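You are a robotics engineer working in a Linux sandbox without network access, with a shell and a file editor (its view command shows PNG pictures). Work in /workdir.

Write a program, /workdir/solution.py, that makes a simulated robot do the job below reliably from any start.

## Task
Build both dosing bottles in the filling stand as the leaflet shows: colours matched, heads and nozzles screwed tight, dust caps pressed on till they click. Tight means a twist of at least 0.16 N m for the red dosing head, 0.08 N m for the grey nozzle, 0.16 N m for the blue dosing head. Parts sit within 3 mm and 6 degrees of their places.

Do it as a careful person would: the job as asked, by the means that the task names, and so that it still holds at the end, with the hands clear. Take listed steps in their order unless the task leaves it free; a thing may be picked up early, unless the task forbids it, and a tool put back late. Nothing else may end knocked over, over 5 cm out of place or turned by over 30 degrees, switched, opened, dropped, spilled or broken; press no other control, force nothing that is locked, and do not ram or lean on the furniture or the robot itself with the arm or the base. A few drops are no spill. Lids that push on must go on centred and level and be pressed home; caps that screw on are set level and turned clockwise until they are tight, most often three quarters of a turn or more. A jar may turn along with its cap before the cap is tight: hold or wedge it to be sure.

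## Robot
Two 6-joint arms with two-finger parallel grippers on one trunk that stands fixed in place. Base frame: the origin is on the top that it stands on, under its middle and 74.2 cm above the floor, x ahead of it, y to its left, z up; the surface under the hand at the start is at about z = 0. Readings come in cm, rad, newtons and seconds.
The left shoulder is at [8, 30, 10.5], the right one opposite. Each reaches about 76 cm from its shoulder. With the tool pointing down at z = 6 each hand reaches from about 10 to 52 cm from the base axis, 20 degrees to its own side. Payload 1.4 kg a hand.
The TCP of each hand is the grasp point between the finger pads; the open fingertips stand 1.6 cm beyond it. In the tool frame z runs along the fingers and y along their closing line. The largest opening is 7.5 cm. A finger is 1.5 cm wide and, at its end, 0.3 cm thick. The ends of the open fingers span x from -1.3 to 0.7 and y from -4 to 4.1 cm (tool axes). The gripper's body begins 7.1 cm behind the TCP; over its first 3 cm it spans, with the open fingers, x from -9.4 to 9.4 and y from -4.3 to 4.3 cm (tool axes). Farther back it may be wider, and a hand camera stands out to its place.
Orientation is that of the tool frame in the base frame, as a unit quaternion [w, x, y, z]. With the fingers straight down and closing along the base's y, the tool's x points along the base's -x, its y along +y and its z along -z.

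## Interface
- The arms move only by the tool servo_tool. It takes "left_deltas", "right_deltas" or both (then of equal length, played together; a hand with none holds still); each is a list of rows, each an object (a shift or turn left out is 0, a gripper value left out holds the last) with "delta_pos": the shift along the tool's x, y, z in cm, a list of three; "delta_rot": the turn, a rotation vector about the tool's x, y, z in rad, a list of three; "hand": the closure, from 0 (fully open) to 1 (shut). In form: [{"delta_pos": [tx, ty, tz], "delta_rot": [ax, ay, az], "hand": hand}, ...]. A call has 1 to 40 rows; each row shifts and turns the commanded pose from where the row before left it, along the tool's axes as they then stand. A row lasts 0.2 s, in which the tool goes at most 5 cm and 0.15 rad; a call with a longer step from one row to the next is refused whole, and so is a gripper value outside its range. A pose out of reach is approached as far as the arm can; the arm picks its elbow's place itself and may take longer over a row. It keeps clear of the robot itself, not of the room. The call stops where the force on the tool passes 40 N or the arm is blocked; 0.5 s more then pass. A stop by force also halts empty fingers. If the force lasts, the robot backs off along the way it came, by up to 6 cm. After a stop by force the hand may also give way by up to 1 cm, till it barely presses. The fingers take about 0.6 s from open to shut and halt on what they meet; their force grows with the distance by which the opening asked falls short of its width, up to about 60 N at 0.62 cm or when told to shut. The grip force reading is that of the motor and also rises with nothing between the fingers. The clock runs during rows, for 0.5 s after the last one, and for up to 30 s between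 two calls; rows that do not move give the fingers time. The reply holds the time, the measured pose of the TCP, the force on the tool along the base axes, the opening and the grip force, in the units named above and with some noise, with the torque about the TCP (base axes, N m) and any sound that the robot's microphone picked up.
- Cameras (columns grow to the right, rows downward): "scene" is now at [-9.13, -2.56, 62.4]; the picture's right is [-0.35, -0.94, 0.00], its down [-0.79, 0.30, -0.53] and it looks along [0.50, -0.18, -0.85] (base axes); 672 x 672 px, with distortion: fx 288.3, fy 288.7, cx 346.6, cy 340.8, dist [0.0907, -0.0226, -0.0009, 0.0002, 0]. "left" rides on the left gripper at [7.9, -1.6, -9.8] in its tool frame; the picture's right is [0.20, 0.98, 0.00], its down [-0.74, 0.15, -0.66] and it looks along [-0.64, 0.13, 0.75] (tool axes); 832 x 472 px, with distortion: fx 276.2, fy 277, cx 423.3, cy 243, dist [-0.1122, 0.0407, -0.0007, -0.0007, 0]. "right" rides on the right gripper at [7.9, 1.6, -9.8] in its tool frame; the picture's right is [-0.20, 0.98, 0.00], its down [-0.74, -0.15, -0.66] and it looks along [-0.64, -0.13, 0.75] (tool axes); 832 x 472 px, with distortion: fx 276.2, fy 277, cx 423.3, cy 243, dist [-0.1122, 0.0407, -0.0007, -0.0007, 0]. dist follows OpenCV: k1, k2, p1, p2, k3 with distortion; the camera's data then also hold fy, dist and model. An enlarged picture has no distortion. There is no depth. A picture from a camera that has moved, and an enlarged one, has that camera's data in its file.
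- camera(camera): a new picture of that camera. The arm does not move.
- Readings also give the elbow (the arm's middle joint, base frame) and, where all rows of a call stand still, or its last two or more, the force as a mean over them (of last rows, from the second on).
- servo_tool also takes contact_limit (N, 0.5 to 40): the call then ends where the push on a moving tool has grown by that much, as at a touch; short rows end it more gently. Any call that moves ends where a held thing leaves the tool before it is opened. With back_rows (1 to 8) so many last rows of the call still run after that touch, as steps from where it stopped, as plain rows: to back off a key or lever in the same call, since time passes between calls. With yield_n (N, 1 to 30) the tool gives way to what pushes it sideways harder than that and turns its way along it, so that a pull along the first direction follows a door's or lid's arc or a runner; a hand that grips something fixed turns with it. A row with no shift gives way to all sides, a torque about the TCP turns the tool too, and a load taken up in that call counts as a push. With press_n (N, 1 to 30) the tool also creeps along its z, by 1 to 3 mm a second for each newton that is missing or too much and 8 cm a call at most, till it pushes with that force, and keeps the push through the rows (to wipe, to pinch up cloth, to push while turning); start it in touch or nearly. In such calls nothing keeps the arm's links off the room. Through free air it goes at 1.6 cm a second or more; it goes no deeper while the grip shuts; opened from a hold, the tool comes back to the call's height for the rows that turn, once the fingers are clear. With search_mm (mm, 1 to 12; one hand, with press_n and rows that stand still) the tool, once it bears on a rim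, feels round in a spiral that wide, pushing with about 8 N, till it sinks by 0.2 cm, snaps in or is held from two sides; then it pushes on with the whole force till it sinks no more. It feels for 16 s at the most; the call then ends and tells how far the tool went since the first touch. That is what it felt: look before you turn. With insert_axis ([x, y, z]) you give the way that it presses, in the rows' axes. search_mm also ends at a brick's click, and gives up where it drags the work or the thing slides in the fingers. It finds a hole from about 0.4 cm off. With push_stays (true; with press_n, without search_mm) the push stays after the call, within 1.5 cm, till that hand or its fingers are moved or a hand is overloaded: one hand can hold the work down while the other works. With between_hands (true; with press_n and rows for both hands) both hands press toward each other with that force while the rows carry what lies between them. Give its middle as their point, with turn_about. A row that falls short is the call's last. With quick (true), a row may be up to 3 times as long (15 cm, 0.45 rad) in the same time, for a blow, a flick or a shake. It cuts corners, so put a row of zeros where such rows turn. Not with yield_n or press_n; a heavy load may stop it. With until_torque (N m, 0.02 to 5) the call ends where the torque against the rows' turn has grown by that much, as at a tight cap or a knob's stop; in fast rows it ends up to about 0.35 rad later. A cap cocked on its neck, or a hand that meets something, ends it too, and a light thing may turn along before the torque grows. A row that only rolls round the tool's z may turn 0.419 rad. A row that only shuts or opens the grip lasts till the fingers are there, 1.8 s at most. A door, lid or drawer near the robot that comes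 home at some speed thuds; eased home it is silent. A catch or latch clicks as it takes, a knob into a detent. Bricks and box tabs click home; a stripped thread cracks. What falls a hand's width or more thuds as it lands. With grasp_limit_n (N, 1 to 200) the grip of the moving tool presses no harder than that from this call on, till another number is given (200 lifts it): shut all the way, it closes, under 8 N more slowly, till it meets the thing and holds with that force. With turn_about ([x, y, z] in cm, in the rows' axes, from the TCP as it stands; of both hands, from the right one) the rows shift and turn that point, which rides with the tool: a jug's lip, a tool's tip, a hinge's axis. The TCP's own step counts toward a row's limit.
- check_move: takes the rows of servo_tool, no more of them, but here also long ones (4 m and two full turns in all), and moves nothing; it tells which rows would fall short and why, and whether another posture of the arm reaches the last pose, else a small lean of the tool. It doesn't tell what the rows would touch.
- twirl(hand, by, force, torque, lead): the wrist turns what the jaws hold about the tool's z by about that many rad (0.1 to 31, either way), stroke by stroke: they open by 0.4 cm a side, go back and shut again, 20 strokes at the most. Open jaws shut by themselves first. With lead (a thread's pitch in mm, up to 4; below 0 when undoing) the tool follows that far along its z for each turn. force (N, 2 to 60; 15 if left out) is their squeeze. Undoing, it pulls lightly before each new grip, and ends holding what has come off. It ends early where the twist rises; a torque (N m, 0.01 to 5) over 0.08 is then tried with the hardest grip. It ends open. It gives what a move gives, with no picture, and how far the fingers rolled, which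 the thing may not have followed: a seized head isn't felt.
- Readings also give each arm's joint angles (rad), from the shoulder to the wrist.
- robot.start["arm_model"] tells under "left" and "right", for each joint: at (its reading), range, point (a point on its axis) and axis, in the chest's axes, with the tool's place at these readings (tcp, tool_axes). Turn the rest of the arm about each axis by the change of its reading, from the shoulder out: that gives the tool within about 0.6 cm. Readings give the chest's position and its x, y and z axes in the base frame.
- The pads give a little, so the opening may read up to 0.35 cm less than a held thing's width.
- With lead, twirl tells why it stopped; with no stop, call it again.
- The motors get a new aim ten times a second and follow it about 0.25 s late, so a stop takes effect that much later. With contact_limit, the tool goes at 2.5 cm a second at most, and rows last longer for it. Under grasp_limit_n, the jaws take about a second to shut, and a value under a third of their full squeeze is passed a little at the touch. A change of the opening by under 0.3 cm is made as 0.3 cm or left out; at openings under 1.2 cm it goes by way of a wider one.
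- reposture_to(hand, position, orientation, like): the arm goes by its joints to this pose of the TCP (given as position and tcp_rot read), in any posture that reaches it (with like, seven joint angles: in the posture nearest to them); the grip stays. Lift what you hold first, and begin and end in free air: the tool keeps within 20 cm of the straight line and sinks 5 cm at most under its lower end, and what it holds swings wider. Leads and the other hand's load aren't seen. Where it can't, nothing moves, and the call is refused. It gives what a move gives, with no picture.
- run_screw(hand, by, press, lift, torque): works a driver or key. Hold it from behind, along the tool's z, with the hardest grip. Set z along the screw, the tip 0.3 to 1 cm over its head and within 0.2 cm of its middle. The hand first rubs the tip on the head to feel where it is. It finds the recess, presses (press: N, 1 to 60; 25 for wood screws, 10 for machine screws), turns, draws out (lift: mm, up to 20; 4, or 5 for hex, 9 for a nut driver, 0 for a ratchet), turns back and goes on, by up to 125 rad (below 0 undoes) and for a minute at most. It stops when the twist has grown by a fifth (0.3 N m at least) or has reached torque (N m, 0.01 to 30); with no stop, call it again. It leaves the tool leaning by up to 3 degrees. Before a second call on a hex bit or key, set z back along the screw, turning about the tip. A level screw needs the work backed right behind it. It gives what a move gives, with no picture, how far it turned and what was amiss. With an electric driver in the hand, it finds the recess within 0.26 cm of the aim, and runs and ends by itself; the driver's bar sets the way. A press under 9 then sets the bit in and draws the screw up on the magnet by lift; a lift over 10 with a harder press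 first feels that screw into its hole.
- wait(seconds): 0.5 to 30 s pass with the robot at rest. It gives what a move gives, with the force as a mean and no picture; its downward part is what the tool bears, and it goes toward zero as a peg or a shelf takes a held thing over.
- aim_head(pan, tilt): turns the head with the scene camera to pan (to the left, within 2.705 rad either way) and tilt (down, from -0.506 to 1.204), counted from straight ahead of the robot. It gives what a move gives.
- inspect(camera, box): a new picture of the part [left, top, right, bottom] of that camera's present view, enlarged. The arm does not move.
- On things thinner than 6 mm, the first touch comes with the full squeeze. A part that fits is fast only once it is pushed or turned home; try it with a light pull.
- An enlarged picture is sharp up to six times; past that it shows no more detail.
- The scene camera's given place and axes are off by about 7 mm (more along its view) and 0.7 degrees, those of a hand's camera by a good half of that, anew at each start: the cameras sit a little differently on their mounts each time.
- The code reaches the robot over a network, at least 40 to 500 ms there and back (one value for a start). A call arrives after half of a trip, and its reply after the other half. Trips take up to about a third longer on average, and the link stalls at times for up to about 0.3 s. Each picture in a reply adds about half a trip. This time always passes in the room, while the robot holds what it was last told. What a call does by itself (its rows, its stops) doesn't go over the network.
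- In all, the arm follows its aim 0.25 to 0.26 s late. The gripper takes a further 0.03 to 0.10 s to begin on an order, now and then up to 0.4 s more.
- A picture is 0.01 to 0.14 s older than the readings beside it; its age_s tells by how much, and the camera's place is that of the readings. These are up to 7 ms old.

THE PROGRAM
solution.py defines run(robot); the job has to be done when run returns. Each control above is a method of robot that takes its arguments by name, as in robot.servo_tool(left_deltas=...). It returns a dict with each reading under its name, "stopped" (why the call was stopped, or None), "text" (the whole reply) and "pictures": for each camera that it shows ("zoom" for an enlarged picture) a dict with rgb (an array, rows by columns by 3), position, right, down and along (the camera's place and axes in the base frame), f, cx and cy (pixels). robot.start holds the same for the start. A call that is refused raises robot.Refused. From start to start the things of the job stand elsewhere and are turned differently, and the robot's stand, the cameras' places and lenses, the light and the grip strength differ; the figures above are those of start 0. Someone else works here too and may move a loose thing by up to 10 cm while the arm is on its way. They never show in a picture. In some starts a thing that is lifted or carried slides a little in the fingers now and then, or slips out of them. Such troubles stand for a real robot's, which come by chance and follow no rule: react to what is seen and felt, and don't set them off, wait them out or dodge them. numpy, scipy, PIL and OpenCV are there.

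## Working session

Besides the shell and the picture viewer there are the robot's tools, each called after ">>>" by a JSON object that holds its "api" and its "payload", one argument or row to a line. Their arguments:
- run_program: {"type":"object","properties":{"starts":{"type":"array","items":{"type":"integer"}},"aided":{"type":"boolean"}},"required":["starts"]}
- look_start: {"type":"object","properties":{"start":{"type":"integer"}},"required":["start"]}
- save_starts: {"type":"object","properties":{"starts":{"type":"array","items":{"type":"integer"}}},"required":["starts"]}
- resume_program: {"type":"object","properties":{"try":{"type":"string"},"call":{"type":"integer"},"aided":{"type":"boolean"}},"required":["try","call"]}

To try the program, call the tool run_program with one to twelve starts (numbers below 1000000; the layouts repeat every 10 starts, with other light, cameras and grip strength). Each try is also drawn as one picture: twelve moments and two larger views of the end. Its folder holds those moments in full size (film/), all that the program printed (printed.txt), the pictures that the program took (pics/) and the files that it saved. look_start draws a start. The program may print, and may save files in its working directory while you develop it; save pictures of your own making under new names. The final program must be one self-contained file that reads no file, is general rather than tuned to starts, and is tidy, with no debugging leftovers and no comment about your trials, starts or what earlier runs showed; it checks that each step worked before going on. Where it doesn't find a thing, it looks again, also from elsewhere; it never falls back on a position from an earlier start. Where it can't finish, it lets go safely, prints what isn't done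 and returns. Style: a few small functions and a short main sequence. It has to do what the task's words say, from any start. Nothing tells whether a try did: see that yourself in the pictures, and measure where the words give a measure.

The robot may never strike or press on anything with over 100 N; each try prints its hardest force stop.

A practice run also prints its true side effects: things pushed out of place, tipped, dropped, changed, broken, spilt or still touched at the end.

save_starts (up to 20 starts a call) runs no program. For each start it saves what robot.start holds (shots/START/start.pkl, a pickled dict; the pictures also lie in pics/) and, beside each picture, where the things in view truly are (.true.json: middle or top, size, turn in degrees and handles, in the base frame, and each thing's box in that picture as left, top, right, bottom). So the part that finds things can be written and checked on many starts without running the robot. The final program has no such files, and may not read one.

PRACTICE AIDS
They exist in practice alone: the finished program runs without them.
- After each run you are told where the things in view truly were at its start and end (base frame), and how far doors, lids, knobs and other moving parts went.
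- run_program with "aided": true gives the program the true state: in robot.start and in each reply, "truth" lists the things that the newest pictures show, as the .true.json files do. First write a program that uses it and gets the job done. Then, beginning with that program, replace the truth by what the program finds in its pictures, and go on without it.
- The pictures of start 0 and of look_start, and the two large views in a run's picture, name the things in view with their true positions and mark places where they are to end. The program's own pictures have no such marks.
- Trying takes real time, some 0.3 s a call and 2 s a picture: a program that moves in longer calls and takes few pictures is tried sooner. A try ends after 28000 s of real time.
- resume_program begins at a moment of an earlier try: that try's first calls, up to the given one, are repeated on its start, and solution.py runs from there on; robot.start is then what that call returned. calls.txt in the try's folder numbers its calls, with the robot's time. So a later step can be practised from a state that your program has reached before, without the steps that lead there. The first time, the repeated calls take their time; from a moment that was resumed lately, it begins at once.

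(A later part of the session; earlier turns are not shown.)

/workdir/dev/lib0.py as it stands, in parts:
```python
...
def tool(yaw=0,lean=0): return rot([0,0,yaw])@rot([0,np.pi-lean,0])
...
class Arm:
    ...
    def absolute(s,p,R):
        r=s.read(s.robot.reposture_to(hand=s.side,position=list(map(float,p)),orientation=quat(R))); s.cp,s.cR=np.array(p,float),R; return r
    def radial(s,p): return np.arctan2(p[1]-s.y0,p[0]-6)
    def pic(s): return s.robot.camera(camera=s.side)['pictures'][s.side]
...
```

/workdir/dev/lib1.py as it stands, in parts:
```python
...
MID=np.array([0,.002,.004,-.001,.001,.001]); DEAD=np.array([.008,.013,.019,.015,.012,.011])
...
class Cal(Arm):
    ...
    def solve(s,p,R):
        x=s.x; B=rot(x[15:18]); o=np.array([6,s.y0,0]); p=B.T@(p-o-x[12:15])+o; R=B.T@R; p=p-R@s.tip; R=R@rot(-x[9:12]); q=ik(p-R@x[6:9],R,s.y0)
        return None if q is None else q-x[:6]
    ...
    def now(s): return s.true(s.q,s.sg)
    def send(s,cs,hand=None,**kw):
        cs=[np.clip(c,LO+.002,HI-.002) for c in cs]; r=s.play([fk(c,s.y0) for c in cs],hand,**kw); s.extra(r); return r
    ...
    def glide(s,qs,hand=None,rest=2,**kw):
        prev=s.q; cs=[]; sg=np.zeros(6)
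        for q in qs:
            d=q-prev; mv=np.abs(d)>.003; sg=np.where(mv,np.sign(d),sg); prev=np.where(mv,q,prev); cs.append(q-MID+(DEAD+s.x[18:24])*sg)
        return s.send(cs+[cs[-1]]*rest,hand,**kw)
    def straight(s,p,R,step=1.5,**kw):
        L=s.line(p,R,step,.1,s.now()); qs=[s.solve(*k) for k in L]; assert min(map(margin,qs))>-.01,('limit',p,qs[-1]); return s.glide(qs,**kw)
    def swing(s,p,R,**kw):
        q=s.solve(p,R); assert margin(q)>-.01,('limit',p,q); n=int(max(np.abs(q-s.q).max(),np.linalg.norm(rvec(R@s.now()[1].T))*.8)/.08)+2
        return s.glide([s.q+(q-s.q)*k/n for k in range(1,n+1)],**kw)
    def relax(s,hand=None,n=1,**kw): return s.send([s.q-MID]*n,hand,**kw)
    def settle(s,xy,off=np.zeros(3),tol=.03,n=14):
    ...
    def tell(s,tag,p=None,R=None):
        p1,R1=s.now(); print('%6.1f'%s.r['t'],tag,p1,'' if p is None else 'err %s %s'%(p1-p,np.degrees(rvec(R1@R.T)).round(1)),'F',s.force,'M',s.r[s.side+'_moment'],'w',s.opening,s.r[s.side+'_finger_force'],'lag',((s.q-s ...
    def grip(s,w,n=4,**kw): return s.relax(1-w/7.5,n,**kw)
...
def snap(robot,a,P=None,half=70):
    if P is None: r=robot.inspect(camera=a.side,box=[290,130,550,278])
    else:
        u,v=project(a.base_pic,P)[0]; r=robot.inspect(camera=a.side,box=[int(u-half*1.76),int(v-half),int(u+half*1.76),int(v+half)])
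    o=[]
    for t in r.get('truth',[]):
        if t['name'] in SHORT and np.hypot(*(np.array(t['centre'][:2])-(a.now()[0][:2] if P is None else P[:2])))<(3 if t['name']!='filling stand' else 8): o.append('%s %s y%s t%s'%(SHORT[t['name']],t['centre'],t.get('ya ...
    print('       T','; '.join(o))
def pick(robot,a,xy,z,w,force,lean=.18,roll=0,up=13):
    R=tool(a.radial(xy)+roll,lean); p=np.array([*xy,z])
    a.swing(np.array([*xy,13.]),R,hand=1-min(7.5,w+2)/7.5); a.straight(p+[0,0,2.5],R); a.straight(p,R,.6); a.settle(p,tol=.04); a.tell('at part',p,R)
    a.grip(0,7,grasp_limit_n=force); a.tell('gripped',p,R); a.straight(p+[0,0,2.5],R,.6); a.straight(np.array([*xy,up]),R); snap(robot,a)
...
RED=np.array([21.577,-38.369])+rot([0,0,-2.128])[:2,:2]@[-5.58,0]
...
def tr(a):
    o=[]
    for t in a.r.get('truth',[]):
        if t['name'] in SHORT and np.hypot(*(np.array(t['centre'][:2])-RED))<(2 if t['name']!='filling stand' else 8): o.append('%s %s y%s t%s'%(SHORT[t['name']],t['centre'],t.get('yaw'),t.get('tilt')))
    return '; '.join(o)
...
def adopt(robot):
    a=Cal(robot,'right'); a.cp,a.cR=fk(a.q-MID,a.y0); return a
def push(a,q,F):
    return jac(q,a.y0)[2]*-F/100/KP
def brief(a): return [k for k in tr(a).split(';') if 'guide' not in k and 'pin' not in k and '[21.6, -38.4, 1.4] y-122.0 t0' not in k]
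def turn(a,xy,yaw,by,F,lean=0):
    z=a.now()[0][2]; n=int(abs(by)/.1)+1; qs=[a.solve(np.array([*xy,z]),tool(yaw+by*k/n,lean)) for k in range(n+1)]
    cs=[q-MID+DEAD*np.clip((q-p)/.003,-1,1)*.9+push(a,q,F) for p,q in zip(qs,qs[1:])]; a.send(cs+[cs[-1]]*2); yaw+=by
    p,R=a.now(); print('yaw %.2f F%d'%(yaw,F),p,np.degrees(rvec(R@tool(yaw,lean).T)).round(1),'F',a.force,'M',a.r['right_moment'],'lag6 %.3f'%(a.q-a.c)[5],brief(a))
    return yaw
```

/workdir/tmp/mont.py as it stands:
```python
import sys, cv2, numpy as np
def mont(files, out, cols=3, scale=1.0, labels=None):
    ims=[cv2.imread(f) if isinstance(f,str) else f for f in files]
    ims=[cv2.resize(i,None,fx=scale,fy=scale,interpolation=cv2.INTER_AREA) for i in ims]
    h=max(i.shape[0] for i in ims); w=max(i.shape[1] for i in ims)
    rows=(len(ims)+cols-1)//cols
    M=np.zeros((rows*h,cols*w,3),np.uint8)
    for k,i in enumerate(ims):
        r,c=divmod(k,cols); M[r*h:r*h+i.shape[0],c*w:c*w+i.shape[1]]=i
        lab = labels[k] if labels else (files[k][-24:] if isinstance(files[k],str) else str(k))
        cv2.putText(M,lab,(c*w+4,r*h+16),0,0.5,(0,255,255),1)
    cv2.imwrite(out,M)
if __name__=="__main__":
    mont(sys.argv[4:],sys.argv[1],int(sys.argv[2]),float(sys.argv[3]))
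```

```bash
cd /workdir; cat dev/e9.py; cat dev/mk.sh; cat tmp/show.sh; tail -5 runs/023_start3/calls.txt; tail -30 runs/023_start3/printed.txt
```

```text
def run(robot):
    a=adopt(robot); b=Arm(robot,'left'); b.base_pic=b.pic(); side=lambda z=13,h=30:snap(robot,b,np.array([*RED,z]),h)
    xy=np.array([24.62,-33.68]); y0=a.radial(xy)+1.2
    a.grip(4); print(brief(a)); a.absolute(a.p+[0,0,.3],a.R); print(brief(a)); z=15.2
    for i in range(7):
        a.glide([a.solve(np.array([*xy,z]),tool(t,0)) for t in np.linspace(y0-2.6 if i else y0,y0,20 if i else 2)]); a.settle(xy,tol=.05); a.grip(0,6,grasp_limit_n=40); a.tell('regrip'); y=y0; n=0
        for k in range(5):
            y=turn(a,xy,y,-.52,8 if n==0 else 8+5*n)
            if a.r['right_moment'][2]>.14: n+=1
        z=a.now()[0][2]; a.relax(n=2); a.grip(3.4)
        if n>=2: break
    snap(robot,a); side(); print(tr(a))
#!/bin/sh
cd /workdir; cat "$@" > solution.py; python3 -m py_compile solution.py
#!/bin/sh
# show.sh [skip] : print newest run log, montage of zooms
cd /workdir; d=$(ls -d runs/* | tail -1); echo $d; cut -c1-210 $d/printed.txt; python3 tmp/mont.py tmp/a.png 4 0.48 $(ls $d/pics/*zoom.png | tail -n ${1:-16})
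479 646.1 s servo_tool
480 647.1 s servo_tool
481 648.6 s servo_tool
482 648.7 s inspect
483 648.9 s inspect
 558.5 regrip [ 24.664 -33.715  15.074]  F [1.1 0.3 0.2] M [0.01, 0.02, 0.01] w 2.16 38.5 lag [ 3  2  5 -2  3  4]
yaw 0.48 F8 [ 24.731 -33.627  15.037] [ 0.2 -0.1  0.6] F [-1.9  0.8  5.9] M [-0.09, -0.05, 0.06] lag6 -0.016 [' bottle [24.7, -33.7, 5.4] y9.0 t0', ' collar [24.7, -33.7, 11.2] y-174.0 t0', ' head [24.7, -33.7, 11.5] y-41.0 t0', ' nozzle [24.7, -33.7, 14.6] y49.0 t0']
yaw -0.04 F8 [ 24.691 -33.593  15.05 ] [ 0.  -0.1  0.7] F [-1.8  0.2  6.7] M [-0.07, 0.06, 0.06] lag6 -0.015 [' bottle [24.7, -33.7, 5.4] y9.0 t0', ' collar [24.7, -33.7, 11.2] y-175.0 t0', ' head [24.7, -33.7, 11.5] y-41.0 t0', ' nozzle [24.7, -33.7, 14.6] y19.0 t0']
yaw -0.56 F8 [ 24.737 -33.632  15.02 ] [-0.  -0.   1.1] F [ 0.3 -0.7  8.7] M [-0.07, 0.02, 0.01] lag6 -0.021 [' bottle [24.7, -33.7, 5.4] y9.0 t0', ' collar [24.7, -33.7, 11.2] y-175.0 t0', ' head [24.7, -33.7, 11.5] y-42.0 t0', ' nozzle [24.7, -33.7, 14.5] y-10.0 t0']
yaw -1.08 F8 [ 24.676 -33.651  14.995] [-0.1 -0.1  0.8] F [ 1.3 -0.9  8.9] M [-0.08, 0.15, 0.07] lag6 -0.019 [' bottle [24.7, -33.7, 5.4] y8.0 t0', ' collar [24.6, -33.7, 11.2] y-175.0 t0', ' head [24.6, -33.7, 11.5] y-42.0 t0', ' nozzle [24.6, -33.7, 14.5] y-40.0 t0']
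yaw -1.60 F8 [ 24.627 -33.679  15.007] [-0.2 -0.2  0.4] F [ 2.  -1.2  8.6] M [-0.07, 0.13, 0.02] lag6 -0.015 [' bottle [24.6, -33.7, 5.4] y8.0 t0', ' collar [24.6, -33.7, 11.3] y-176.0 t1', ' head [24.6, -33.7, 11.5] y-43.0 t1', ' nozzle [24.6, -33.7, 14.5] y-70.0 t1']
   settled 9 [ 0.046 -0.003]
 587.8 regrip [ 24.684 -33.68   15.014]  F [-0.7  0.4 -0.3] M [0.0, 0.0, 0.01] w 2.16 39.1 lag [-1  3  4 -2  1  2]
yaw 0.48 F8 [ 24.699 -33.607  14.972] [-0.2  0.1  0.9] F [-1.9 -0.3  5.8] M [-0.07, 0.01, 0.04] lag6 -0.016 [' bottle [24.7, -33.7, 5.4] y8.0 t0', ' collar [24.7, -33.7, 11.2] y-176.0 t0', ' head [24.7, -33.7, 11.5] y-43.0 t0', ' nozzle [24.7, -33.7, 14.5] y-100.0 t0']
yaw -0.04 F8 [ 24.658 -33.576  14.977] [-0.3 -0.1  0.8] F [-0.5 -0.3  6.9] M [-0.04, 0.13, 0.07] lag6 -0.011 [' bottle [24.7, -33.7, 5.4] y7.0 t0', ' collar [24.7, -33.7, 11.2] y-177.0 t0', ' head [24.6, -33.7, 11.5] y-44.0 t0', ' nozzle [24.6, -33.7, 14.5] y-129.0 t0']
yaw -0.56 F8 [ 24.684 -33.687  14.953] [-0.3  0.   0.7] F [ 2.1 -0.3  9.2] M [-0.05, 0.08, 0.07] lag6 -0.015 [' bottle [24.7, -33.7, 5.4] y7.0 t0', ' collar [24.7, -33.7, 11.2] y-177.0 t0', ' head [24.6, -33.7, 11.5] y-44.0 t0', ' nozzle [24.6, -33.7, 14.5] y-159.0 t0']
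yaw -1.08 F8 [ 24.627 -33.751  14.922] [-0.2 -0.1  0.9] F [1.4 0.2 9.6] M [-0.06, 0.15, 0.03] lag6 -0.023 [' bottle [24.7, -33.7, 5.4] y6.0 t0', ' collar [24.7, -33.7, 11.3] y-177.0 t0', ' head [24.6, -33.7, 11.5] y-44.0 t0', ' nozzle [24.6, -33.7, 14.5] y171.0 t1']
yaw -1.60 F8 [ 24.654 -33.639  14.942] [-0.2 -0.   0.3] F [ 1.5 -1.3  8.8] M [0.05, 0.1, 0.01] lag6 -0.008 [' bottle [24.7, -33.7, 5.4] y6.0 t0', ' collar [24.7, -33.7, 11.3] y-178.0 t1', ' head [24.6, -33.7, 11.5] y-45.0 t1', ' nozzle [24.6, -33.6, 14.5] y141.0 t1']
   settled 4 [0.022 0.046]
 612.6 regrip [ 24.655 -33.631  14.955]  F [ 0.3 -0.1 -0.6] M [-0.01, 0.05, 0.01] w 2.16 39.3 lag [-1  3  3 -1  1  2]
yaw 0.48 F8 [ 24.723 -33.651  14.907] [0.4 0.1 0.7] F [-1.5  0.2  4.8] M [-0.05, 0.08, 0.07] lag6 -0.021 [' bottle [24.7, -33.7, 5.4] y6.0 t0', ' collar [24.7, -33.7, 11.2] y-178.0 t0', ' head [24.7, -33.7, 11.5] y-45.0 t0', ' nozzle [24.7, -33.7, 14.4] y111.0 t0']
yaw -0.04 F8 [ 24.722 -33.614  14.911] [ 0.2 -0.   0.6] F [-0.9 -0.5  7.6] M [-0.03, 0.1, 0.03] lag6 -0.016 [' bottle [24.7, -33.7, 5.4] y5.0 t0', ' collar [24.7, -33.7, 11.2] y-178.0 t0', ' head [24.6, -33.7, 11.5] y-45.0 t0', ' nozzle [24.6, -33.7, 14.4] y81.0 t0']
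yaw -0.56 F8 [ 24.806 -33.657  14.891] [0.2 0.  0.9] F [ 0.8 -0.1  9.4] M [-0.04, 0.05, -0.01] lag6 -0.022 [' bottle [24.7, -33.7, 5.4] y5.0 t0', ' collar [24.7, -33.7, 11.2] y-179.0 t0', ' head [24.7, -33.7, 11.5] y-46.0 t0', ' nozzle [24.7, -33.7, 14.4] y52.0 t0']
yaw -1.08 F8 [ 24.76  -33.692  14.901] [-0.1  0.   0.8] F [ 0.7 -0.9  9. ] M [0.04, 0.05, 0.02] lag6 -0.018 [' bottle [24.7, -33.7, 5.4] y5.0 t0', ' collar [24.7, -33.7, 11.2] y-179.0 t0', ' head [24.7, -33.7, 11.5] y-46.0 t0', ' nozzle [24.7, -33.7, 14.4] y22.0 t0']
yaw -1.60 F8 [ 24.695 -33.691  14.892] [-0.1 -0.   0.4] F [ 1.1 -0.1  8.5] M [0.0, 0.07, 0.04] lag6 -0.014 [' bottle [24.7, -33.7, 5.4] y5.0 t0', ' collar [24.7, -33.7, 11.2] y-179.0 t0', ' head [24.7, -33.7, 11.5] y-46.0 t0', ' nozzle [24.6, -33.7, 14.4] y-8.0 t0']
   settled 1 [0.057 0.038]
 634.9 regrip [ 24.668 -33.642  14.752]  F [-0.7  1.1  0.7] M [0.02, 0.03, 0.05] w 2.16 38.9 lag [ 0  2  4 -1  1  1]
yaw 0.48 F8 [ 24.783 -33.609  14.716] [0.3 0.2 0.7] F [-1.6 -0.4  6.1] M [-0.01, -0.04, 0.03] lag6 -0.019 [' bottle [24.7, -33.7, 5.4] y4.0 t0', ' collar [24.7, -33.7, 11.2] y-180.0 t0', ' head [24.7, -33.7, 11.5] y-46.0 t0', ' nozzle [24.7, -33.7, 14.4] y-37.0 t0']
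yaw -0.04 F8 [ 24.74  -33.637  14.724] [ 0.2 -0.3  0.8] F [-1.8 -0.3  6.6] M [-0.03, 0.09, 0.04] lag6 -0.020 [' bottle [24.7, -33.7, 5.4] y4.0 t0', ' collar [24.7, -33.7, 11.2] y180.0 t0', ' head [24.7, -33.7, 11.5] y-47.0 t0', ' nozzle [24.7, -33.7, 14.4] y-67.0 t0']
yaw -0.56 F8 [ 24.74  -33.76   14.703] [ 0.1 -0.3  0.7] F [ 0.5  0.3 10. ] M [-0.08, 0.11, 0.04] lag6 -0.023 [' bottle [24.7, -33.7, 5.4] y4.0 t0', ' collar [24.7, -33.7, 11.2] y180.0 t0', ' head [24.7, -33.7, 11.5] y-47.0 t0', ' nozzle [24.7, -33.7, 14.4] y-97.0 t0']
yaw -1.08 F8 [ 24.804 -33.713  14.692] [-0.2 -0.1  0.9] F [ 0.9 -0.6 10.4] M [-0.04, 0.08, 0.05] lag6 -0.019 [' bottle [24.7, -33.7, 5.4] y3.0 t0', ' collar [24.7, -33.7, 11.2] y179.0 t0', ' head [24.7, -33.7, 11.5] y-47.0 t0', ' nozzle [24.7, -33.7, 14.3] y-126.0 t0']
yaw -1.60 F8 [ 24.677 -33.736  14.684] [-0.2 -0.1  0.5] F [0.1 0.2 8.7] M [-0.04, 0.12, 0.04] lag6 -0.018 [' bottle [24.7, -33.7, 5.4] y3.0 t0', ' collar [24.6, -33.7, 11.3] y179.0 t0', ' head [24.6, -33.7, 11.5] y-48.0 t0', ' nozzle [24.6, -33.7, 14.3] y-157.0 t1']
       T stand [21.6, -38.4, 1.4] y-122.0 t0; bottle [24.7, -33.7, 5.4] y3.0 t0; collar [24.7, -33.7, 11.2] y179.0 t0; head [24.7, -33.7, 11.5] y-48.0 t0; nozzle [24.7, -33.7, 14.3] y-157.0 t0
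       T stand [21.6, -38.4, 1.4] y-122.0 t0; bottle [24.7, -33.7, 5.4] y3.0 t0; collar [24.7, -33.7, 11.2] y179.0 t0; head [24.7, -33.7, 11.5] y-48.0 t0; nozzle [24.7, -33.7, 14.3] y-157.0 t0
stand [21.6, -38.4, 1.4] y-122.0 t0; bottle [24.7, -33.7, 5.4] y3.0 t0; collar [24.7, -33.7, 11.2] y179.0 t0; head [24.7, -33.7, 11.5] y-48.0 t0; nozzle [24.7, -33.7, 14.3] y-157.0 t0
```

```bash
cd /workdir; cat > dev/e10.py <<'EOF'
def run(robot):
    a=adopt(robot); b=Arm(robot,'left'); b.base_pic=b.pic(); side=lambda z=13,h=30:snap(robot,b,np.array([*RED,z]),h)
    xy=np.array([24.62,-33.68]); y0=a.radial(xy)+1.2
    a.grip(4); print(brief(a)); a.absolute(a.p+[0,0,.3],a.R); print(brief(a)); z=14.9
    for i in range(7):
        a.glide([a.solve(np.array([*xy,z]),tool(t,0)) for t in np.linspace(y0-2.6,y0,20)]); a.settle(xy,tol=.05); a.grip(0,6,grasp_limit_n=40); a.tell('regrip'); y=y0; n=0
        for k in range(8):
            y=turn(a,xy,y,-.325,10 if n==0 else 10+3*n)
            if a.r['right_moment'][2]>.14: n+=1
        z=a.now()[0][2]; a.relax(n=2); a.grip(3.4)
        if n>=2: break
    snap(robot,a); side(); print(tr(a))
EOF
dev/mk.sh dev/lib0.py dev/lib1.py dev/e10.py
```

```text
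(no output)
```

>>> {"api": "resume_program", "payload": {
  "try": "023_start3",
  "call": 483,
  "aided": true
}}

```text
start 3: the program ran to its end; ended at 681 s after 22 calls; force stops 0; side effects: none; picture: runs/024_start3/film.png
truly, at the start (base frame, cm): filling stand middle [21.6, -38.4, 1.4], turned -122.0 degrees; iron oxide bottle middle [21.0, -2.6, 5.0], turned -84.0 degrees; pin guide middle [15.6, -15.2, 1.5], turned -84.0 degrees; dosing pin middle [21.8, -8.6, 3.0], turned -84.0 degrees; hanger collar middle [14.5, -3.3, 0.8], turned -84.0 degrees; cobalt oxide bottle middle [19.0, -75.0, 5.0], turned -103.0 degrees; pin guide middle [15.2, -61.8, 1.5], turned -103.0 degrees; dosing pin middle [20.5, -69.2, 3.0], turned -103.0 degrees; hanger collar middle [12.6, -73.5, 0.8], turned -103.0 degrees; red dosing head middle [22.8, -20.6, 3.1], turned 96.0 degrees; grey nozzle middle [16.2, -21.2, 1.7], turned 96.0 degrees; red dust cap middle [15.0, -9.3, 2.5], turned 96.0 degrees; blue dosing head middle [23.0, -57.4, 3.1], turned 77.0 degrees; grey nozzle middle [16.5, -55.9, 1.7], turned 77.0 degrees; blue dust cap middle [13.9, -67.7, 2.5], turned 77.0 degrees; dosing bottle leaflet middle [44.6, -28.7, 13.3], turned -90.0 degrees
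truly, at the end (base frame, cm): filling stand middle [21.6, -38.4, 1.4], turned -122.0 degrees; iron oxide bottle middle [24.7, -33.7, 5.4], turned -72.0 degrees; hanger collar middle [24.7, -33.8, 11.2], turned 104.0 degrees; cobalt oxide bottle middle [19.0, -75.0, 5.0], turned -103.0 degrees; pin guide middle [15.2, -61.8, 1.5], turned -103.0 degrees; dosing pin middle [20.5, -69.2, 3.0], turned -103.0 degrees; red dosing head middle [24.7, -33.7, 11.5], turned -123.0 degrees; grey nozzle middle [24.7, -33.7, 14.3], turned 76.0 degrees; red dust cap middle [15.2, -9.3, 2.5], turned 95.0 degrees; blue dosing head middle [23.0, -57.4, 3.1], turned 77.0 degrees; grey nozzle middle [16.5, -55.9, 1.7], turned 77.0 degrees; blue dust cap middle [13.9, -67.7, 2.5], turned 77.0 degrees; towel middle [32.5, 18.2, 1.7], its own corners [[28.6, 10.9, 0.1], [24.9, 20.5, 0.1], [29.6, 32.8, 0.1], [45.9, 15.1, 0.1]], 34% lying open; dosing bottle leaflet middle [44.6, -28.7, 13.3], turned -90.0 degrees; grey head tray middle [18.9, -12.0, 1.0], turned -85.0 degrees; beige head tray middle [17.9, -65.5, 1.0], turned -103.0 degrees
24.7, -33.7, 14.3] y-174.0 t0']
yaw 0.35 F10 [ 24.756 -33.699  14.859] [ 0.3 -0.1  1.3] F [-1.6  0.3  8.8] M [-0.12, -0.02, 0.11] lag6 -0.030 [' bottle [24.7, -33.7, 5.4] y2.0 t0', ' collar [24.7, -33.8, 11.2] y178.0 t0', ' head [24.7, -33.8, 11.5] y-49.0 t0', ' nozzle [24.7, -33.8, 14.3] y167.0 t0']
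yaw 0.03 F10 [ 24.697 -33.681  14.832] [ 0.2 -0.4  1.4] F [-1.3  0.3  8.3] M [-0.08, 0.13, 0.21] lag6 -0.031 [' bottle [24.7, -33.7, 5.4] y1.0 t0', ' collar [24.7, -33.7, 11.2] y177.0 t0', ' head [24.7, -33.7, 11.5] y-50.0 t0', ' nozzle [24.7, -33.8, 14.3] y149.0 t0']
yaw -0.30 F13 [ 24.678 -33.631  14.823] [-0.  -0.4  1.7] F [0.6 0.9 8.7] M [-0.06, 0.17, 0.15] lag6 -0.031 [' bottle [24.7, -33.7, 5.4] y-17.0 t0', ' collar [24.7, -33.8, 11.2] y159.0 t0', ' head [24.6, -33.7, 11.5] y-68.0 t0', ' nozzle [24.6, -33.7, 14.3] y130.0 t0']
yaw -0.62 F16 [ 24.689 -33.712  14.811] [-0.1 -0.4  2.2] F [ 0.1 -0.7 16.8] M [-0.08, 0.11, 0.26] lag6 -0.042 [' bottle [24.6, -33.7, 5.4] y-34.0 t0', ' collar [24.6, -33.8, 11.2] y142.0 t0', ' head [24.6, -33.7, 11.5] y-85.0 t0', ' nozzle [24.6, -33.7, 14.3] y113.0 t0']
yaw -0.95 F19 [ 24.682 -33.721  14.803] [-0.4 -0.8  2.6] F [-0.8 -0.1 19.8] M [-0.16, 0.05, 0.32] lag6 -0.049 [' bottle [24.7, -33.7, 5.4] y-52.0 t0', ' collar [24.7, -33.8, 11.2] y124.0 t0', ' head [24.7, -33.7, 11.5] y-103.0 t0', ' nozzle [24.7, -33.7, 14.3] y95.0 t0']
yaw -1.27 F22 [ 24.621 -33.762  14.77 ] [-0.8 -1.   2.9] F [ 0.6  0.2 21.4] M [-0.1, 0.09, 0.38] lag6 -0.056 [' bottle [24.7, -33.8, 5.4] y-69.0 t0', ' collar [24.6, -33.8, 11.2] y107.0 t0', ' head [24.6, -33.8, 11.5] y-120.0 t0', ' nozzle [24.6, -33.8, 14.3] y78.0 t0']
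yaw -1.60 F25 [ 24.604 -33.743  14.388] [-0.6 -0.4  1.8] F [ 0.4 -0.1 22.5] M [-0.06, 0.12, 0.22] lag6 -0.039 [' bottle [24.7, -33.7, 5.4] y-72.0 t0', ' collar [24.6, -33.8, 11.2] y104.0 t0', ' head [24.6, -33.7, 11.5] y-122.0 t0', ' nozzle [24.6, -33.7, 14.3] y76.0 t0']
       T stand [21.6, -38.4, 1.4] y-122.0 t0; bottle [24.7, -33.7, 5.4] y-72.0 t0; collar [24.7, -33.8, 11.2] y104.0 t0; head [24.7, -33.7, 11.5] y-123.0 t0; nozzle [24.7, -33.7, 14.3] y76.0 t0
       T stand [21.6, -38.4, 1.4] y-122.0 t0; bottle [24.7, -33.7, 5.4] y-72.0 t0; collar [24.7, -33.8, 11.2] y104.0 t0; head [24.7, -33.7, 11.5] y-123.0 t0; nozzle [24.7, -33.7, 14.3] y76.0 t0
stand [21.6, -38.4, 1.4] y-122.0 t0; bottle [24.7, -33.7, 5.4] y-72.0 t0; collar [24.7, -33.8, 11.2] y104.0 t0; head [24.7, -33.7, 11.5] y-123.0 t0; nozzle [24.7, -33.7, 14.3] y76.0 t0
```

```bash
cd /workdir; tail -2 runs/024_start3/calls.txt
cat > dev/e11.py <<'EOF'
def run(robot):
    a=adopt(robot); b=Arm(robot,'left'); b.base_pic=b.pic(); side=lambda z=14,h=34:snap(robot,b,np.array([*RED,z]),h)
    xy=np.array([24.62,-33.72])
    a.grip(5); p,R=a.now(); a.absolute(a.p+[0,0,.3],a.R); a.straight(np.array([*xy,17.3]),R,.6); side()
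    a.swing(np.array([*xy,19]),tool(a.radial(xy)-1.,.15))
    cap=np.array([15.2,-9.3])
    a.swing(np.array([*cap,18]),tool(a.radial(cap),.18))
    pick(robot,a,cap,2.35,3.2,30,up=19)
    R=tool(a.radial(xy),.18); p=np.array([*xy,18.1])
    a.swing(np.array([*xy,19]),R); a.straight(p,R,.6); a.tell('over',p,R); a.settle(p,R.T@[0,0,-1.9]); snap(robot,a); side()
    for z in (17,16,15.4,15,14.7,14.4,14.1):
        p=np.array([*xy,z]); a.straight(p,R,.3); a.tell('down',p,R); print(brief(a))
        if a.force[2]>4: break
    snap(robot,a); side()
    for F in (5,8,11,14,17,20,24,28):
        q=a.solve(np.array([*xy,a.now()[0][2]]),R); r=a.send([q-MID+push(a,q,F)+DEAD*np.sign(push(a,q,F))*.5]*4); a.tell('F%d'%F,p,R); print(brief(a))
        if 'click' in r['text']: print(r['text']); break
    snap(robot,a); side()
    a.relax(n=2); a.grip(5); side(); print(tr(a))
EOF
dev/mk.sh dev/lib0.py dev/lib1.py dev/e11.py
```

```text
504 680.6 s inspect
505 680.8 s inspect
```

>>> {"api": "resume_program", "payload": {
  "try": "024_start3",
  "call": 505,
  "aided": true
}}

```text
start 3: the program crashed; ended at 686 s after 5 calls; force stops 0; side effects: none; picture: runs/025_start3/film.png
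truly, at the start (base frame, cm): filling stand middle [21.6, -38.4, 1.4], turned -122.0 degrees; iron oxide bottle middle [21.0, -2.6, 5.0], turned -84.0 degrees; pin guide middle [15.6, -15.2, 1.5], turned -84.0 degrees; dosing pin middle [21.8, -8.6, 3.0], turned -84.0 degrees; hanger collar middle [14.5, -3.3, 0.8], turned -84.0 degrees; cobalt oxide bottle middle [19.0, -75.0, 5.0], turned -103.0 degrees; pin guide middle [15.2, -61.8, 1.5], turned -103.0 degrees; dosing pin middle [20.5, -69.2, 3.0], turned -103.0 degrees; hanger collar middle [12.6, -73.5, 0.8], turned -103.0 degrees; red dosing head middle [22.8, -20.6, 3.1], turned 96.0 degrees; grey nozzle middle [16.2, -21.2, 1.7], turned 96.0 degrees; red dust cap middle [15.0, -9.3, 2.5], turned 96.0 degrees; blue dosing head middle [23.0, -57.4, 3.1], turned 77.0 degrees; grey nozzle middle [16.5, -55.9, 1.7], turned 77.0 degrees; blue dust cap middle [13.9, -67.7, 2.5], turned 77.0 degrees; dosing bottle leaflet middle [44.6, -28.7, 13.3], turned -90.0 degrees
truly, at the end (base frame, cm): filling stand middle [21.6, -38.4, 1.4], turned -122.0 degrees; iron oxide bottle middle [24.7, -33.7, 5.4], turned -72.0 degrees; hanger collar middle [24.7, -33.8, 11.2], turned 104.0 degrees; cobalt oxide bottle middle [19.0, -75.0, 5.0], turned -103.0 degrees; pin guide middle [15.2, -61.8, 1.5], turned -103.0 degrees; dosing pin middle [20.5, -69.2, 3.0], turned -103.0 degrees; red dosing head middle [24.7, -33.7, 11.5], turned -123.0 degrees; grey nozzle middle [24.7, -33.7, 14.3], turned 76.0 degrees; red dust cap middle [15.2, -9.3, 2.5], turned 95.0 degrees; blue dosing head middle [23.0, -57.4, 3.1], turned 77.0 degrees; grey nozzle middle [16.5, -55.9, 1.7], turned 77.0 degrees; blue dust cap middle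 [13.9, -67.7, 2.5], turned 77.0 degrees; towel middle [32.5, 18.2, 1.7], its own corners [[28.6, 10.9, 0.1], [24.9, 20.5, 0.1], [29.6, 32.8, 0.1], [45.9, 15.1, 0.1]], 34% lying open; dosing bottle leaflet middle [44.6, -28.7, 13.3], turned -90.0 degrees; grey head tray middle [18.9, -12.0, 1.0], turned -85.0 degrees; beige head tray middle [17.9, -65.5, 1.0], turned -103.0 degrees
       T stand [21.6, -38.4, 1.4] y-122.0 t0; bottle [24.7, -33.7, 5.4] y-72.0 t0; collar [24.7, -33.8, 11.2] y104.0 t0; head [24.7, -33.7, 11.5] y-123.0 t0; nozzle [24.7, -33.7, 14.3] y76.0 t0
Traceback (most recent call last):
  File "solution.py", line 184, in run
    a.swing(np.array([*xy,19]),tool(a.radial(xy)-1.,.15))
    ~~~~~~~^^^^^^^^^^^^^^^^^^^^^^^^^^^^^^^^^^^^^^^^^^^^^^
  File "solution.py", line 120, in swing
    q=s.solve(p,R); assert margin(q)>-.01,('limit',p,q); n=int(max(np.abs(q-s.q).max(),np.linalg.norm(rvec(R@s.now()[1].T))*.8)/.08)+2
                           ^^^^^^^^^^^^^^
AssertionError: ('limit', array([ 24.62, -33.72,  19.  ]), array([-0.254, -0.225,  1.753,  1.562,  0.14 ,  0.894]))
```

```bash
cd /workdir; sed -i 's/a.swing(np.array(\[\*xy,19\]),tool(a.radial(xy)-1.,.15))/a.swing(np.array([*xy,19]),tool(a.radial(xy)-.3,.18))/' dev/e11.py; dev/mk.sh dev/lib0.py dev/lib1.py dev/e11.py
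```

```text
(no output)
```

>>> {"api": "resume_program", "payload": {
  "try": "024_start3",
  "call": 505,
  "aided": true
}}

```text
start 3: the program ran to its end; ended at 744 s after 45 calls; force stops 0; side effects: none; picture: runs/026_start3/film.png
truly, at the start (base frame, cm): filling stand middle [21.6, -38.4, 1.4], turned -122.0 degrees; iron oxide bottle middle [21.0, -2.6, 5.0], turned -84.0 degrees; pin guide middle [15.6, -15.2, 1.5], turned -84.0 degrees; dosing pin middle [21.8, -8.6, 3.0], turned -84.0 degrees; hanger collar middle [14.5, -3.3, 0.8], turned -84.0 degrees; cobalt oxide bottle middle [19.0, -75.0, 5.0], turned -103.0 degrees; pin guide middle [15.2, -61.8, 1.5], turned -103.0 degrees; dosing pin middle [20.5, -69.2, 3.0], turned -103.0 degrees; hanger collar middle [12.6, -73.5, 0.8], turned -103.0 degrees; red dosing head middle [22.8, -20.6, 3.1], turned 96.0 degrees; grey nozzle middle [16.2, -21.2, 1.7], turned 96.0 degrees; red dust cap middle [15.0, -9.3, 2.5], turned 96.0 degrees; blue dosing head middle [23.0, -57.4, 3.1], turned 77.0 degrees; grey nozzle middle [16.5, -55.9, 1.7], turned 77.0 degrees; blue dust cap middle [13.9, -67.7, 2.5], turned 77.0 degrees; dosing bottle leaflet middle [44.6, -28.7, 13.3], turned -90.0 degrees
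truly, at the end (base frame, cm): filling stand middle [21.6, -38.4, 1.4], turned -122.0 degrees; iron oxide bottle middle [24.7, -33.7, 5.4], turned -72.0 degrees; hanger collar middle [24.7, -33.8, 11.2], turned 104.0 degrees; cobalt oxide bottle middle [19.0, -75.0, 5.0], turned -103.0 degrees; pin guide middle [15.2, -61.8, 1.5], turned -103.0 degrees; dosing pin middle [20.5, -69.2, 3.0], turned -103.0 degrees; hanger collar middle [12.6, -73.5, 0.8], turned -103.0 degrees; red dosing head middle [24.7, -33.7, 11.5], turned -123.0 degrees; grey nozzle middle [24.7, -33.7, 14.3], turned 75.0 degrees; red dust cap middle [24.7, -33.7, 13.8], turned 18.0 degrees; blue dosing head middle [23.0, -57.4, 3.1], turned 77.0 degrees; grey nozzle middle [16.5, -55.9, 1.7], turned 77.0 degrees; blue dust cap middle [13.9, -67.7, 2.5], turned 77.0 degrees; towel middle [32.5, 18.2, 1.7], its own corners [[28.6, 10.9, 0.1], [24.9, 20.5, 0.1], [29.6, 32.8, 0.1], [45.9, 15.1, 0.1]], 34% lying open; dosing bottle leaflet middle [44.6, -28.7, 13.3], turned -90.0 degrees; grey head tray middle [18.9, -12.0, 1.0], turned -85.0 degrees
lar [24.7, -33.8, 11.2] y104.0 t0', ' head [24.7, -33.8, 11.5] y-123.0 t0', ' nozzle [24.7, -33.8, 14.3] y76.0 t0', ' cap [24.7, -33.8, 13.8] y18.0 t0']
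 737.0 F17 [ 24.714 -33.678  13.737] err [ 0.094  0.042 -0.363] [ 0.3  0.3 -0. ] F [ 0.4 -0.2 15.9] M [-0.03, -0.02, 0.05] w 3.1 30.0 lag [  2 -33 -61  26  10  -5]
[' bottle [24.7, -33.7, 5.4] y-72.0 t0', ' collar [24.7, -33.8, 11.2] y104.0 t0', ' head [24.7, -33.8, 11.5] y-123.0 t0', ' nozzle [24.7, -33.8, 14.3] y76.0 t0', ' cap [24.7, -33.8, 13.8] y18.0 t0']
 738.4 F20 [ 24.725 -33.65   13.707] err [ 0.105  0.07  -0.393] [ 0.4  0.3 -0. ] F [ 0.   0.2 18.4] M [0.0, -0.04, -0.01] w 3.1 30.1 lag [  2 -37 -71  30   9  -5]
[' bottle [24.7, -33.7, 5.4] y-72.0 t0', ' collar [24.7, -33.8, 11.2] y104.0 t0', ' head [24.7, -33.8, 11.5] y-123.0 t0', ' nozzle [24.7, -33.8, 14.3] y76.0 t0', ' cap [24.7, -33.8, 13.8] y18.0 t0']
 739.9 F24 [ 24.678 -33.619  13.516] err [ 0.058  0.101 -0.584] [0.5 0.6 0.1] F [ 0.8 -0.2 22.2] M [-0.04, 0.01, -0.01] w 3.1 30.3 lag [ -2 -44 -78  31  10  -8]
[' bottle [24.7, -33.7, 5.4] y-72.0 t0', ' collar [24.7, -33.8, 11.2] y104.0 t0', ' head [24.7, -33.7, 11.5] y-123.0 t0', ' nozzle [24.7, -33.7, 14.3] y76.0 t0', ' cap [24.7, -33.8, 13.8] y18.0 t0']
 741.3 F28 [ 24.626 -33.611  13.079] err [ 0.006  0.109 -1.021] [0.6 1.1 0. ] F [-0.8 -1.3 22.5] M [-0.02, 0.01, 0.03] w 3.1 30.2 lag [  0 -46 -85  34  13  -6]
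[' bottle [24.7, -33.7, 5.4] y-72.0 t0', ' collar [24.7, -33.8, 11.2] y104.0 t0', ' head [24.7, -33.7, 11.5] y-123.0 t0', ' nozzle [24.7, -33.7, 14.3] y76.0 t0', ' cap [24.7, -33.7, 13.8] y18.0 t0']
       T stand [21.6, -38.4, 1.4] y-122.0 t0; bottle [24.7, -33.7, 5.4] y-72.0 t0; collar [24.7, -33.8, 11.2] y104.0 t0; head [24.7, -33.7, 11.5] y-123.0 t0; nozzle [24.7, -33.7, 14.3] y76.0 t0; cap [24.7, -33.7, 13.8] y18.0 t0
       T stand [21.6, -38.4, 1.4] y-122.0 t0; bottle [24.7, -33.7, 5.4] y-72.0 t0; collar [24.7, -33.8, 11.2] y104.0 t0; head [24.7, -33.7, 11.5] y-123.0 t0; nozzle [24.7, -33.7, 14.3] y76.0 t0; cap [24.7, -33.7, 13.8] y18.0 t0
       T stand [21.6, -38.4, 1.4] y-122.0 t0; bottle [24.7, -33.7, 5.4] y-72.0 t0; collar [24.7, -33.8, 11.2] y104.0 t0; head [24.7, -33.7, 11.5] y-123.0 t0; nozzle [24.7, -33.7, 14.3] y75.0 t0; cap [24.7, -33.7, 13.8] y18.0 t0
stand [21.6, -38.4, 1.4] y-122.0 t0; bottle [24.7, -33.7, 5.4] y-72.0 t0; collar [24.7, -33.8, 11.2] y104.0 t0; head [24.7, -33.7, 11.5] y-123.0 t0; nozzle [24.7, -33.7, 14.3] y75.0 t0; cap [24.7, -33.7, 13.8] y18.0 t0
```

```bash
cd /workdir; tmp/show.sh 12
```

```text
runs/026_start3
       T stand [21.6, -38.4, 1.4] y-122.0 t0; bottle [24.7, -33.7, 5.4] y-72.0 t0; collar [24.7, -33.8, 11.2] y104.0 t0; head [24.7, -33.7, 11.5] y-123.0 t0; nozzle [24.7, -33.7, 14.3] y76.0 t0
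   settled 0 [-0.013  0.002]
 700.9 at part [15.187 -9.298  2.458] err [-0.013  0.002  0.108] [ 0.3  0.1 -0.2] F [-0.2 -0.7 -0.3] M [0.05, -0.03, 0.01] w 5.04 0.0 lag [1 2 3 0 1 2]
 703.7 gripped [15.193 -9.284  2.474] err [-0.007  0.016  0.124] [ 0.3  0.1 -0.2] F [ 0.  -0.1  0.1] M [0.03, -0.02, 0.02] w 3.1 29.6 lag [0 2 3 0 1 1]
       T cap [15.3, -9.3, 19.3] y95.0 t0
 714.8 over [ 24.562 -33.762  18.134] err [-0.058 -0.042  0.034] [-0.  -0.1  0.1] F [ 1.  -1.1  0.7] M [-0.02, 0.02, -0.02] w 3.1 30.0 lag [-10  13 -15  15   2   9]
   settled 3 [-0.005 -0.022]
       T stand [21.6, -38.4, 1.4] y-122.0 t0; bottle [24.7, -33.7, 5.4] y-72.0 t0; collar [24.7, -33.8, 11.2] y104.0 t0; head [24.7, -33.7, 11.5] y-123.0 t0; nozzle [24.7, -33.7, 14.3] y76.0 t0; cap [24.6, -33.
       T stand [21.6, -38.4, 1.4] y-122.0 t0; bottle [24.7, -33.7, 5.4] y-72.0 t0; collar [24.7, -33.8, 11.2] y104.0 t0; head [24.7, -33.7, 11.5] y-123.0 t0; nozzle [24.7, -33.7, 14.3] y76.0 t0; cap [24.6, -33.
 720.3 down [ 24.563 -33.751  17.034] err [-0.057 -0.031  0.034] [ 0.   0.1 -0. ] F [ 0.5 -0.7  1.2] M [0.01, 0.01, 0.0] w 3.1 30.4 lag [-10  14 -16  17 -13 -13]
[' bottle [24.7, -33.7, 5.4] y-72.0 t0', ' collar [24.7, -33.8, 11.2] y104.0 t0', ' head [24.7, -33.7, 11.5] y-123.0 t0', ' nozzle [24.7, -33.7, 14.3] y76.0 t0', ' cap [24.5, -33.8, 17.1] y18.0 t0']
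 722.1 down [ 24.529 -33.73   16.149] err [-0.091 -0.01   0.149] [ 0.  -0.3  0. ] F [0.5 0.4 1.1] M [0.03, -0.03, 0.01] w 3.1 30.5 lag [ -2   8 -16  17  -2  -1]
[' bottle [24.7, -33.7, 5.4] y-72.0 t0', ' collar [24.7, -33.8, 11.2] y104.0 t0', ' head [24.7, -33.7, 11.5] y-123.0 t0', ' nozzle [24.7, -33.7, 14.3] y76.0 t0', ' cap [24.5, -33.8, 16.2] y18.0 t0']
 723.7 down [ 24.57 -33.74  15.36] err [-0.05 -0.02 -0.04] [ 0.1  0.1 -0. ] F [ 0.6 -0.7  0.3] M [-0.01, 0.02, 0.01] w 3.1 29.5 lag [ -1 -12 -13  14  -1  -1]
[' bottle [24.7, -33.7, 5.4] y-72.0 t0', ' collar [24.7, -33.8, 11.2] y104.0 t0', ' head [24.7, -33.7, 11.5] y-123.0 t0', ' nozzle [24.7, -33.7, 14.3] y76.0 t0', ' cap [24.5, -33.8, 15.4] y18.0 t0']
 725.1 down [ 24.567 -33.74   15.066] err [-0.053 -0.02   0.066] [0.1 0.1 0. ] F [-0.1  0.1  0.8] M [0.0, 0.03, 0.0] w 3.1 30.1 lag [ -2   1 -17  18  -1  -2]
[' bottle [24.7, -33.7, 5.4] y-72.0 t0', ' collar [24.7, -33.8, 11.2] y104.0 t0', ' head [24.7, -33.7, 11.5] y-123.0 t0', ' nozzle [24.7, -33.7, 14.3] y76.0 t0', ' cap [24.5, -33.8, 15.1] y18.0 t0']
 726.6 down [ 24.62  -33.745  14.869] err [-0.    -0.025  0.169] [ 0.1  0.1 -0. ] F [0.6 0.4 0.8] M [-0.01, 0.06, 0.01] w 3.1 30.1 lag [ -3   4 -23  21  -1  -1]
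[' bottle [24.7, -33.7, 5.4] y-72.0 t0', ' collar [24.7, -33.8, 11.2] y104.0 t0', ' head [24.7, -33.7, 11.5] y-123.0 t0', ' nozzle [24.7, -33.7, 14.3] y76.0 t0', ' cap [24.6, -33.8, 14.9] y18.0 t0']
 728.0 down [ 24.634 -33.75   14.606] err [ 0.014 -0.03   0.206] [ 0. -0. -0.] F [ 1.5 -0.5  0.3] M [0.02, 0.01, 0.01] w 3.1 30.2 lag [ -1  16 -24  21  -1  -1]
[' bottle [24.7, -33.7, 5.4] y-72.0 t0', ' collar [24.7, -33.8, 11.3] y104.0 t0', ' head [24.7, -33.8, 11.5] y-123.0 t0', ' nozzle [24.7, -33.8, 14.3] y76.0 t0', ' cap [24.6, -33.8, 14.7] y18.0 t0']
 729.4 down [ 24.633 -33.763  14.168] err [ 0.013 -0.043  0.068] [0.1 0.2 0.1] F [ 1.1 -0.8  0.7] M [0.0, 0.04, -0.03] w 3.1 29.8 lag [  0   6 -20  19  -1  -4]
[' bottle [24.7, -33.7, 5.4] y-72.0 t0', ' collar [24.7, -33.8, 11.3] y104.0 t0', ' head [24.6, -33.8, 11.5] y-123.0 t0', ' nozzle [24.6, -33.8, 14.3] y76.0 t0', ' cap [24.6, -33.8, 14.2] y18.0 t0']
       T stand [21.6, -38.4, 1.4] y-122.0 t0; bottle [24.7, -33.7, 5.4] y-72.0 t0; collar [24.7, -33.8, 11.3] y104.0 t0; head [24.6, -33.8, 11.5] y-123.0 t0; nozzle [24.6, -33.8, 14.3] y76.0 t0; cap [24.6, -33.
       T stand [21.6, -38.4, 1.4] y-122.0 t0; bottle [24.7, -33.7, 5.4] y-72.0 t0; collar [24.7, -33.8, 11.3] y104.0 t0; head [24.6, -33.8, 11.5] y-123.0 t0; nozzle [24.6, -33.8, 14.3] y76.0 t0; cap [24.6, -33.
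 731.3 F5 [ 24.58  -33.74   13.968] err [-0.04  -0.02  -0.132] [0.1 0.4 0. ] F [0.5 0.2 1.6] M [0.0, 0.01, 0.02] w 3.1 30.1 lag [  0 -11 -15   9   6  -8]
[' bottle [24.6, -33.7, 5.4] y-72.0 t0', ' collar [24.6, -33.8, 11.3] y104.0 t0', ' head [24.6, -33.8, 11.5] y-123.0 t0', ' nozzle [24.6, -33.8, 14.3] y76.0 t0', ' cap [24.6, -33.8, 14.0] y18.0 t1']
 732.7 F8 [ 24.647 -33.746  13.861] err [ 0.027 -0.026 -0.239] [ 0.1  0.3 -0.1] F [0.2 0.4 6.4] M [-0.02, -0.01, -0.01] w 3.1 29.9 lag [  1 -16 -29  13   7  -5]
[' bottle [24.7, -33.7, 5.4] y-72.0 t0', ' collar [24.7, -33.8, 11.2] y104.0 t0', ' head [24.7, -33.7, 11.5] y-123.0 t0', ' nozzle [24.7, -33.7, 14.3] y76.0 t0', ' cap [24.6, -33.8, 13.9] y18.0 t1']
 734.1 F11 [ 24.656 -33.731  13.831] err [ 0.036 -0.011 -0.269] [ 0.1  0.3 -0.1] F [ 1.  -0.6  9.3] M [-0.03, 0.03, -0.04] w 3.1 30.5 lag [ -2 -22 -41  19   9  -5]
[' bottle [24.7, -33.7, 5.4] y-72.0 t0', ' collar [24.7, -33.8, 11.2] y104.0 t0', ' head [24.7, -33.7, 11.5] y-123.0 t0', ' nozzle [24.7, -33.7, 14.3] y76.0 t0', ' cap [24.6, -33.8, 13.9] y18.0 t0']
   !! heard snap
 735.6 F14 [ 24.725 -33.719  13.747] err [ 0.105  0.001 -0.353] [ 0.1  0.3 -0.1] F [ 1.   0.7 13.1] M [-0.08, -0.06, -0.01] w 3.1 30.6 lag [  3 -26 -50  20  11  -4]
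[' bottle [24.7, -33.7, 5.4] y-72.0 t0', ' collar [24.7, -33.8, 11.2] y104.0 t0', ' head [24.7, -33.8, 11.5] y-123.0 t0', ' nozzle [24.7, -33.8, 14.3] y76.0 t0', ' cap [24.7, -33.8, 13.8] y18.0 t0']
 737.0 F17 [ 24.714 -33.678  13.737] err [ 0.094  0.042 -0.363] [ 0.3  0.3 -0. ] F [ 0.4 -0.2 15.9] M [-0.03, -0.02, 0.05] w 3.1 30.0 lag [  2 -33 -61  26  10  -5]
[' bottle [24.7, -33.7, 5.4] y-72.0 t0', ' collar [24.7, -33.8, 11.2] y104.0 t0', ' head [24.7, -33.8, 11.5] y-123.0 t0', ' nozzle [24.7, -33.8, 14.3] y76.0 t0', ' cap [24.7, -33.8, 13.8] y18.0 t0']
 738.4 F20 [ 24.725 -33.65   13.707] err [ 0.105  0.07  -0.393] [ 0.4  0.3 -0. ] F [ 0.   0.2 18.4] M [0.0, -0.04, -0.01] w 3.1 30.1 lag [  2 -37 -71  30   9  -5]
[' bottle [24.7, -33.7, 5.4] y-72.0 t0', ' collar [24.7, -33.8, 11.2] y104.0 t0', ' head [24.7, -33.8, 11.5] y-123.0 t0', ' nozzle [24.7, -33.8, 14.3] y76.0 t0', ' cap [24.7, -33.8, 13.8] y18.0 t0']
 739.9 F24 [ 24.678 -33.619  13.516] err [ 0.058  0.101 -0.584] [0.5 0.6 0.1] F [ 0.8 -0.2 22.2] M [-0.04, 0.01, -0.01] w 3.1 30.3 lag [ -2 -44 -78  31  10  -8]
[' bottle [24.7, -33.7, 5.4] y-72.0 t0', ' collar [24.7, -33.8, 11.2] y104.0 t0', ' head [24.7, -33.7, 11.5] y-123.0 t0', ' nozzle [24.7, -33.7, 14.3] y76.0 t0', ' cap [24.7, -33.8, 13.8] y18.0 t0']
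 741.3 F28 [ 24.626 -33.611  13.079] err [ 0.006  0.109 -1.021] [0.6 1.1 0. ] F [-0.8 -1.3 22.5] M [-0.02, 0.01, 0.03] w 3.1 30.2 lag [  0 -46 -85  34  13  -6]
[' bottle [24.7, -33.7, 5.4] y-72.0 t0', ' collar [24.7, -33.8, 11.2] y104.0 t0', ' head [24.7, -33.7, 11.5] y-123.0 t0', ' nozzle [24.7, -33.7, 14.3] y76.0 t0', ' cap [24.7, -33.7, 13.8] y18.0 t0']
       T stand [21.6, -38.4, 1.4] y-122.0 t0; bottle [24.7, -33.7, 5.4] y-72.0 t0; collar [24.7, -33.8, 11.2] y104.0 t0; head [24.7, -33.7, 11.5] y-123.0 t0; nozzle [24.7, -33.7, 14.3] y76.0 t0; cap [24.7, -33.
       T stand [21.6, -38.4, 1.4] y-122.0 t0; bottle [24.7, -33.7, 5.4] y-72.0 t0; collar [24.7, -33.8, 11.2] y104.0 t0; head [24.7, -33.7, 11.5] y-123.0 t0; nozzle [24.7, -33.7, 14.3] y76.0 t0; cap [24.7, -33.
       T stand [21.6, -38.4, 1.4] y-122.0 t0; bottle [24.7, -33.7, 5.4] y-72.0 t0; collar [24.7, -33.8, 11.2] y104.0 t0; head [24.7, -33.7, 11.5] y-123.0 t0; nozzle [24.7, -33.7, 14.3] y75.0 t0; cap [24.7, -33.
stand [21.6, -38.4, 1.4] y-122.0 t0; bottle [24.7, -33.7, 5.4] y-72.0 t0; collar [24.7, -33.8, 11.2] y104.0 t0; head [24.7, -33.7, 11.5] y-123.0 t0; nozzle [24.7, -33.7, 14.3] y75.0 t0; cap [24.7, -33.7, 13.8] 
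```

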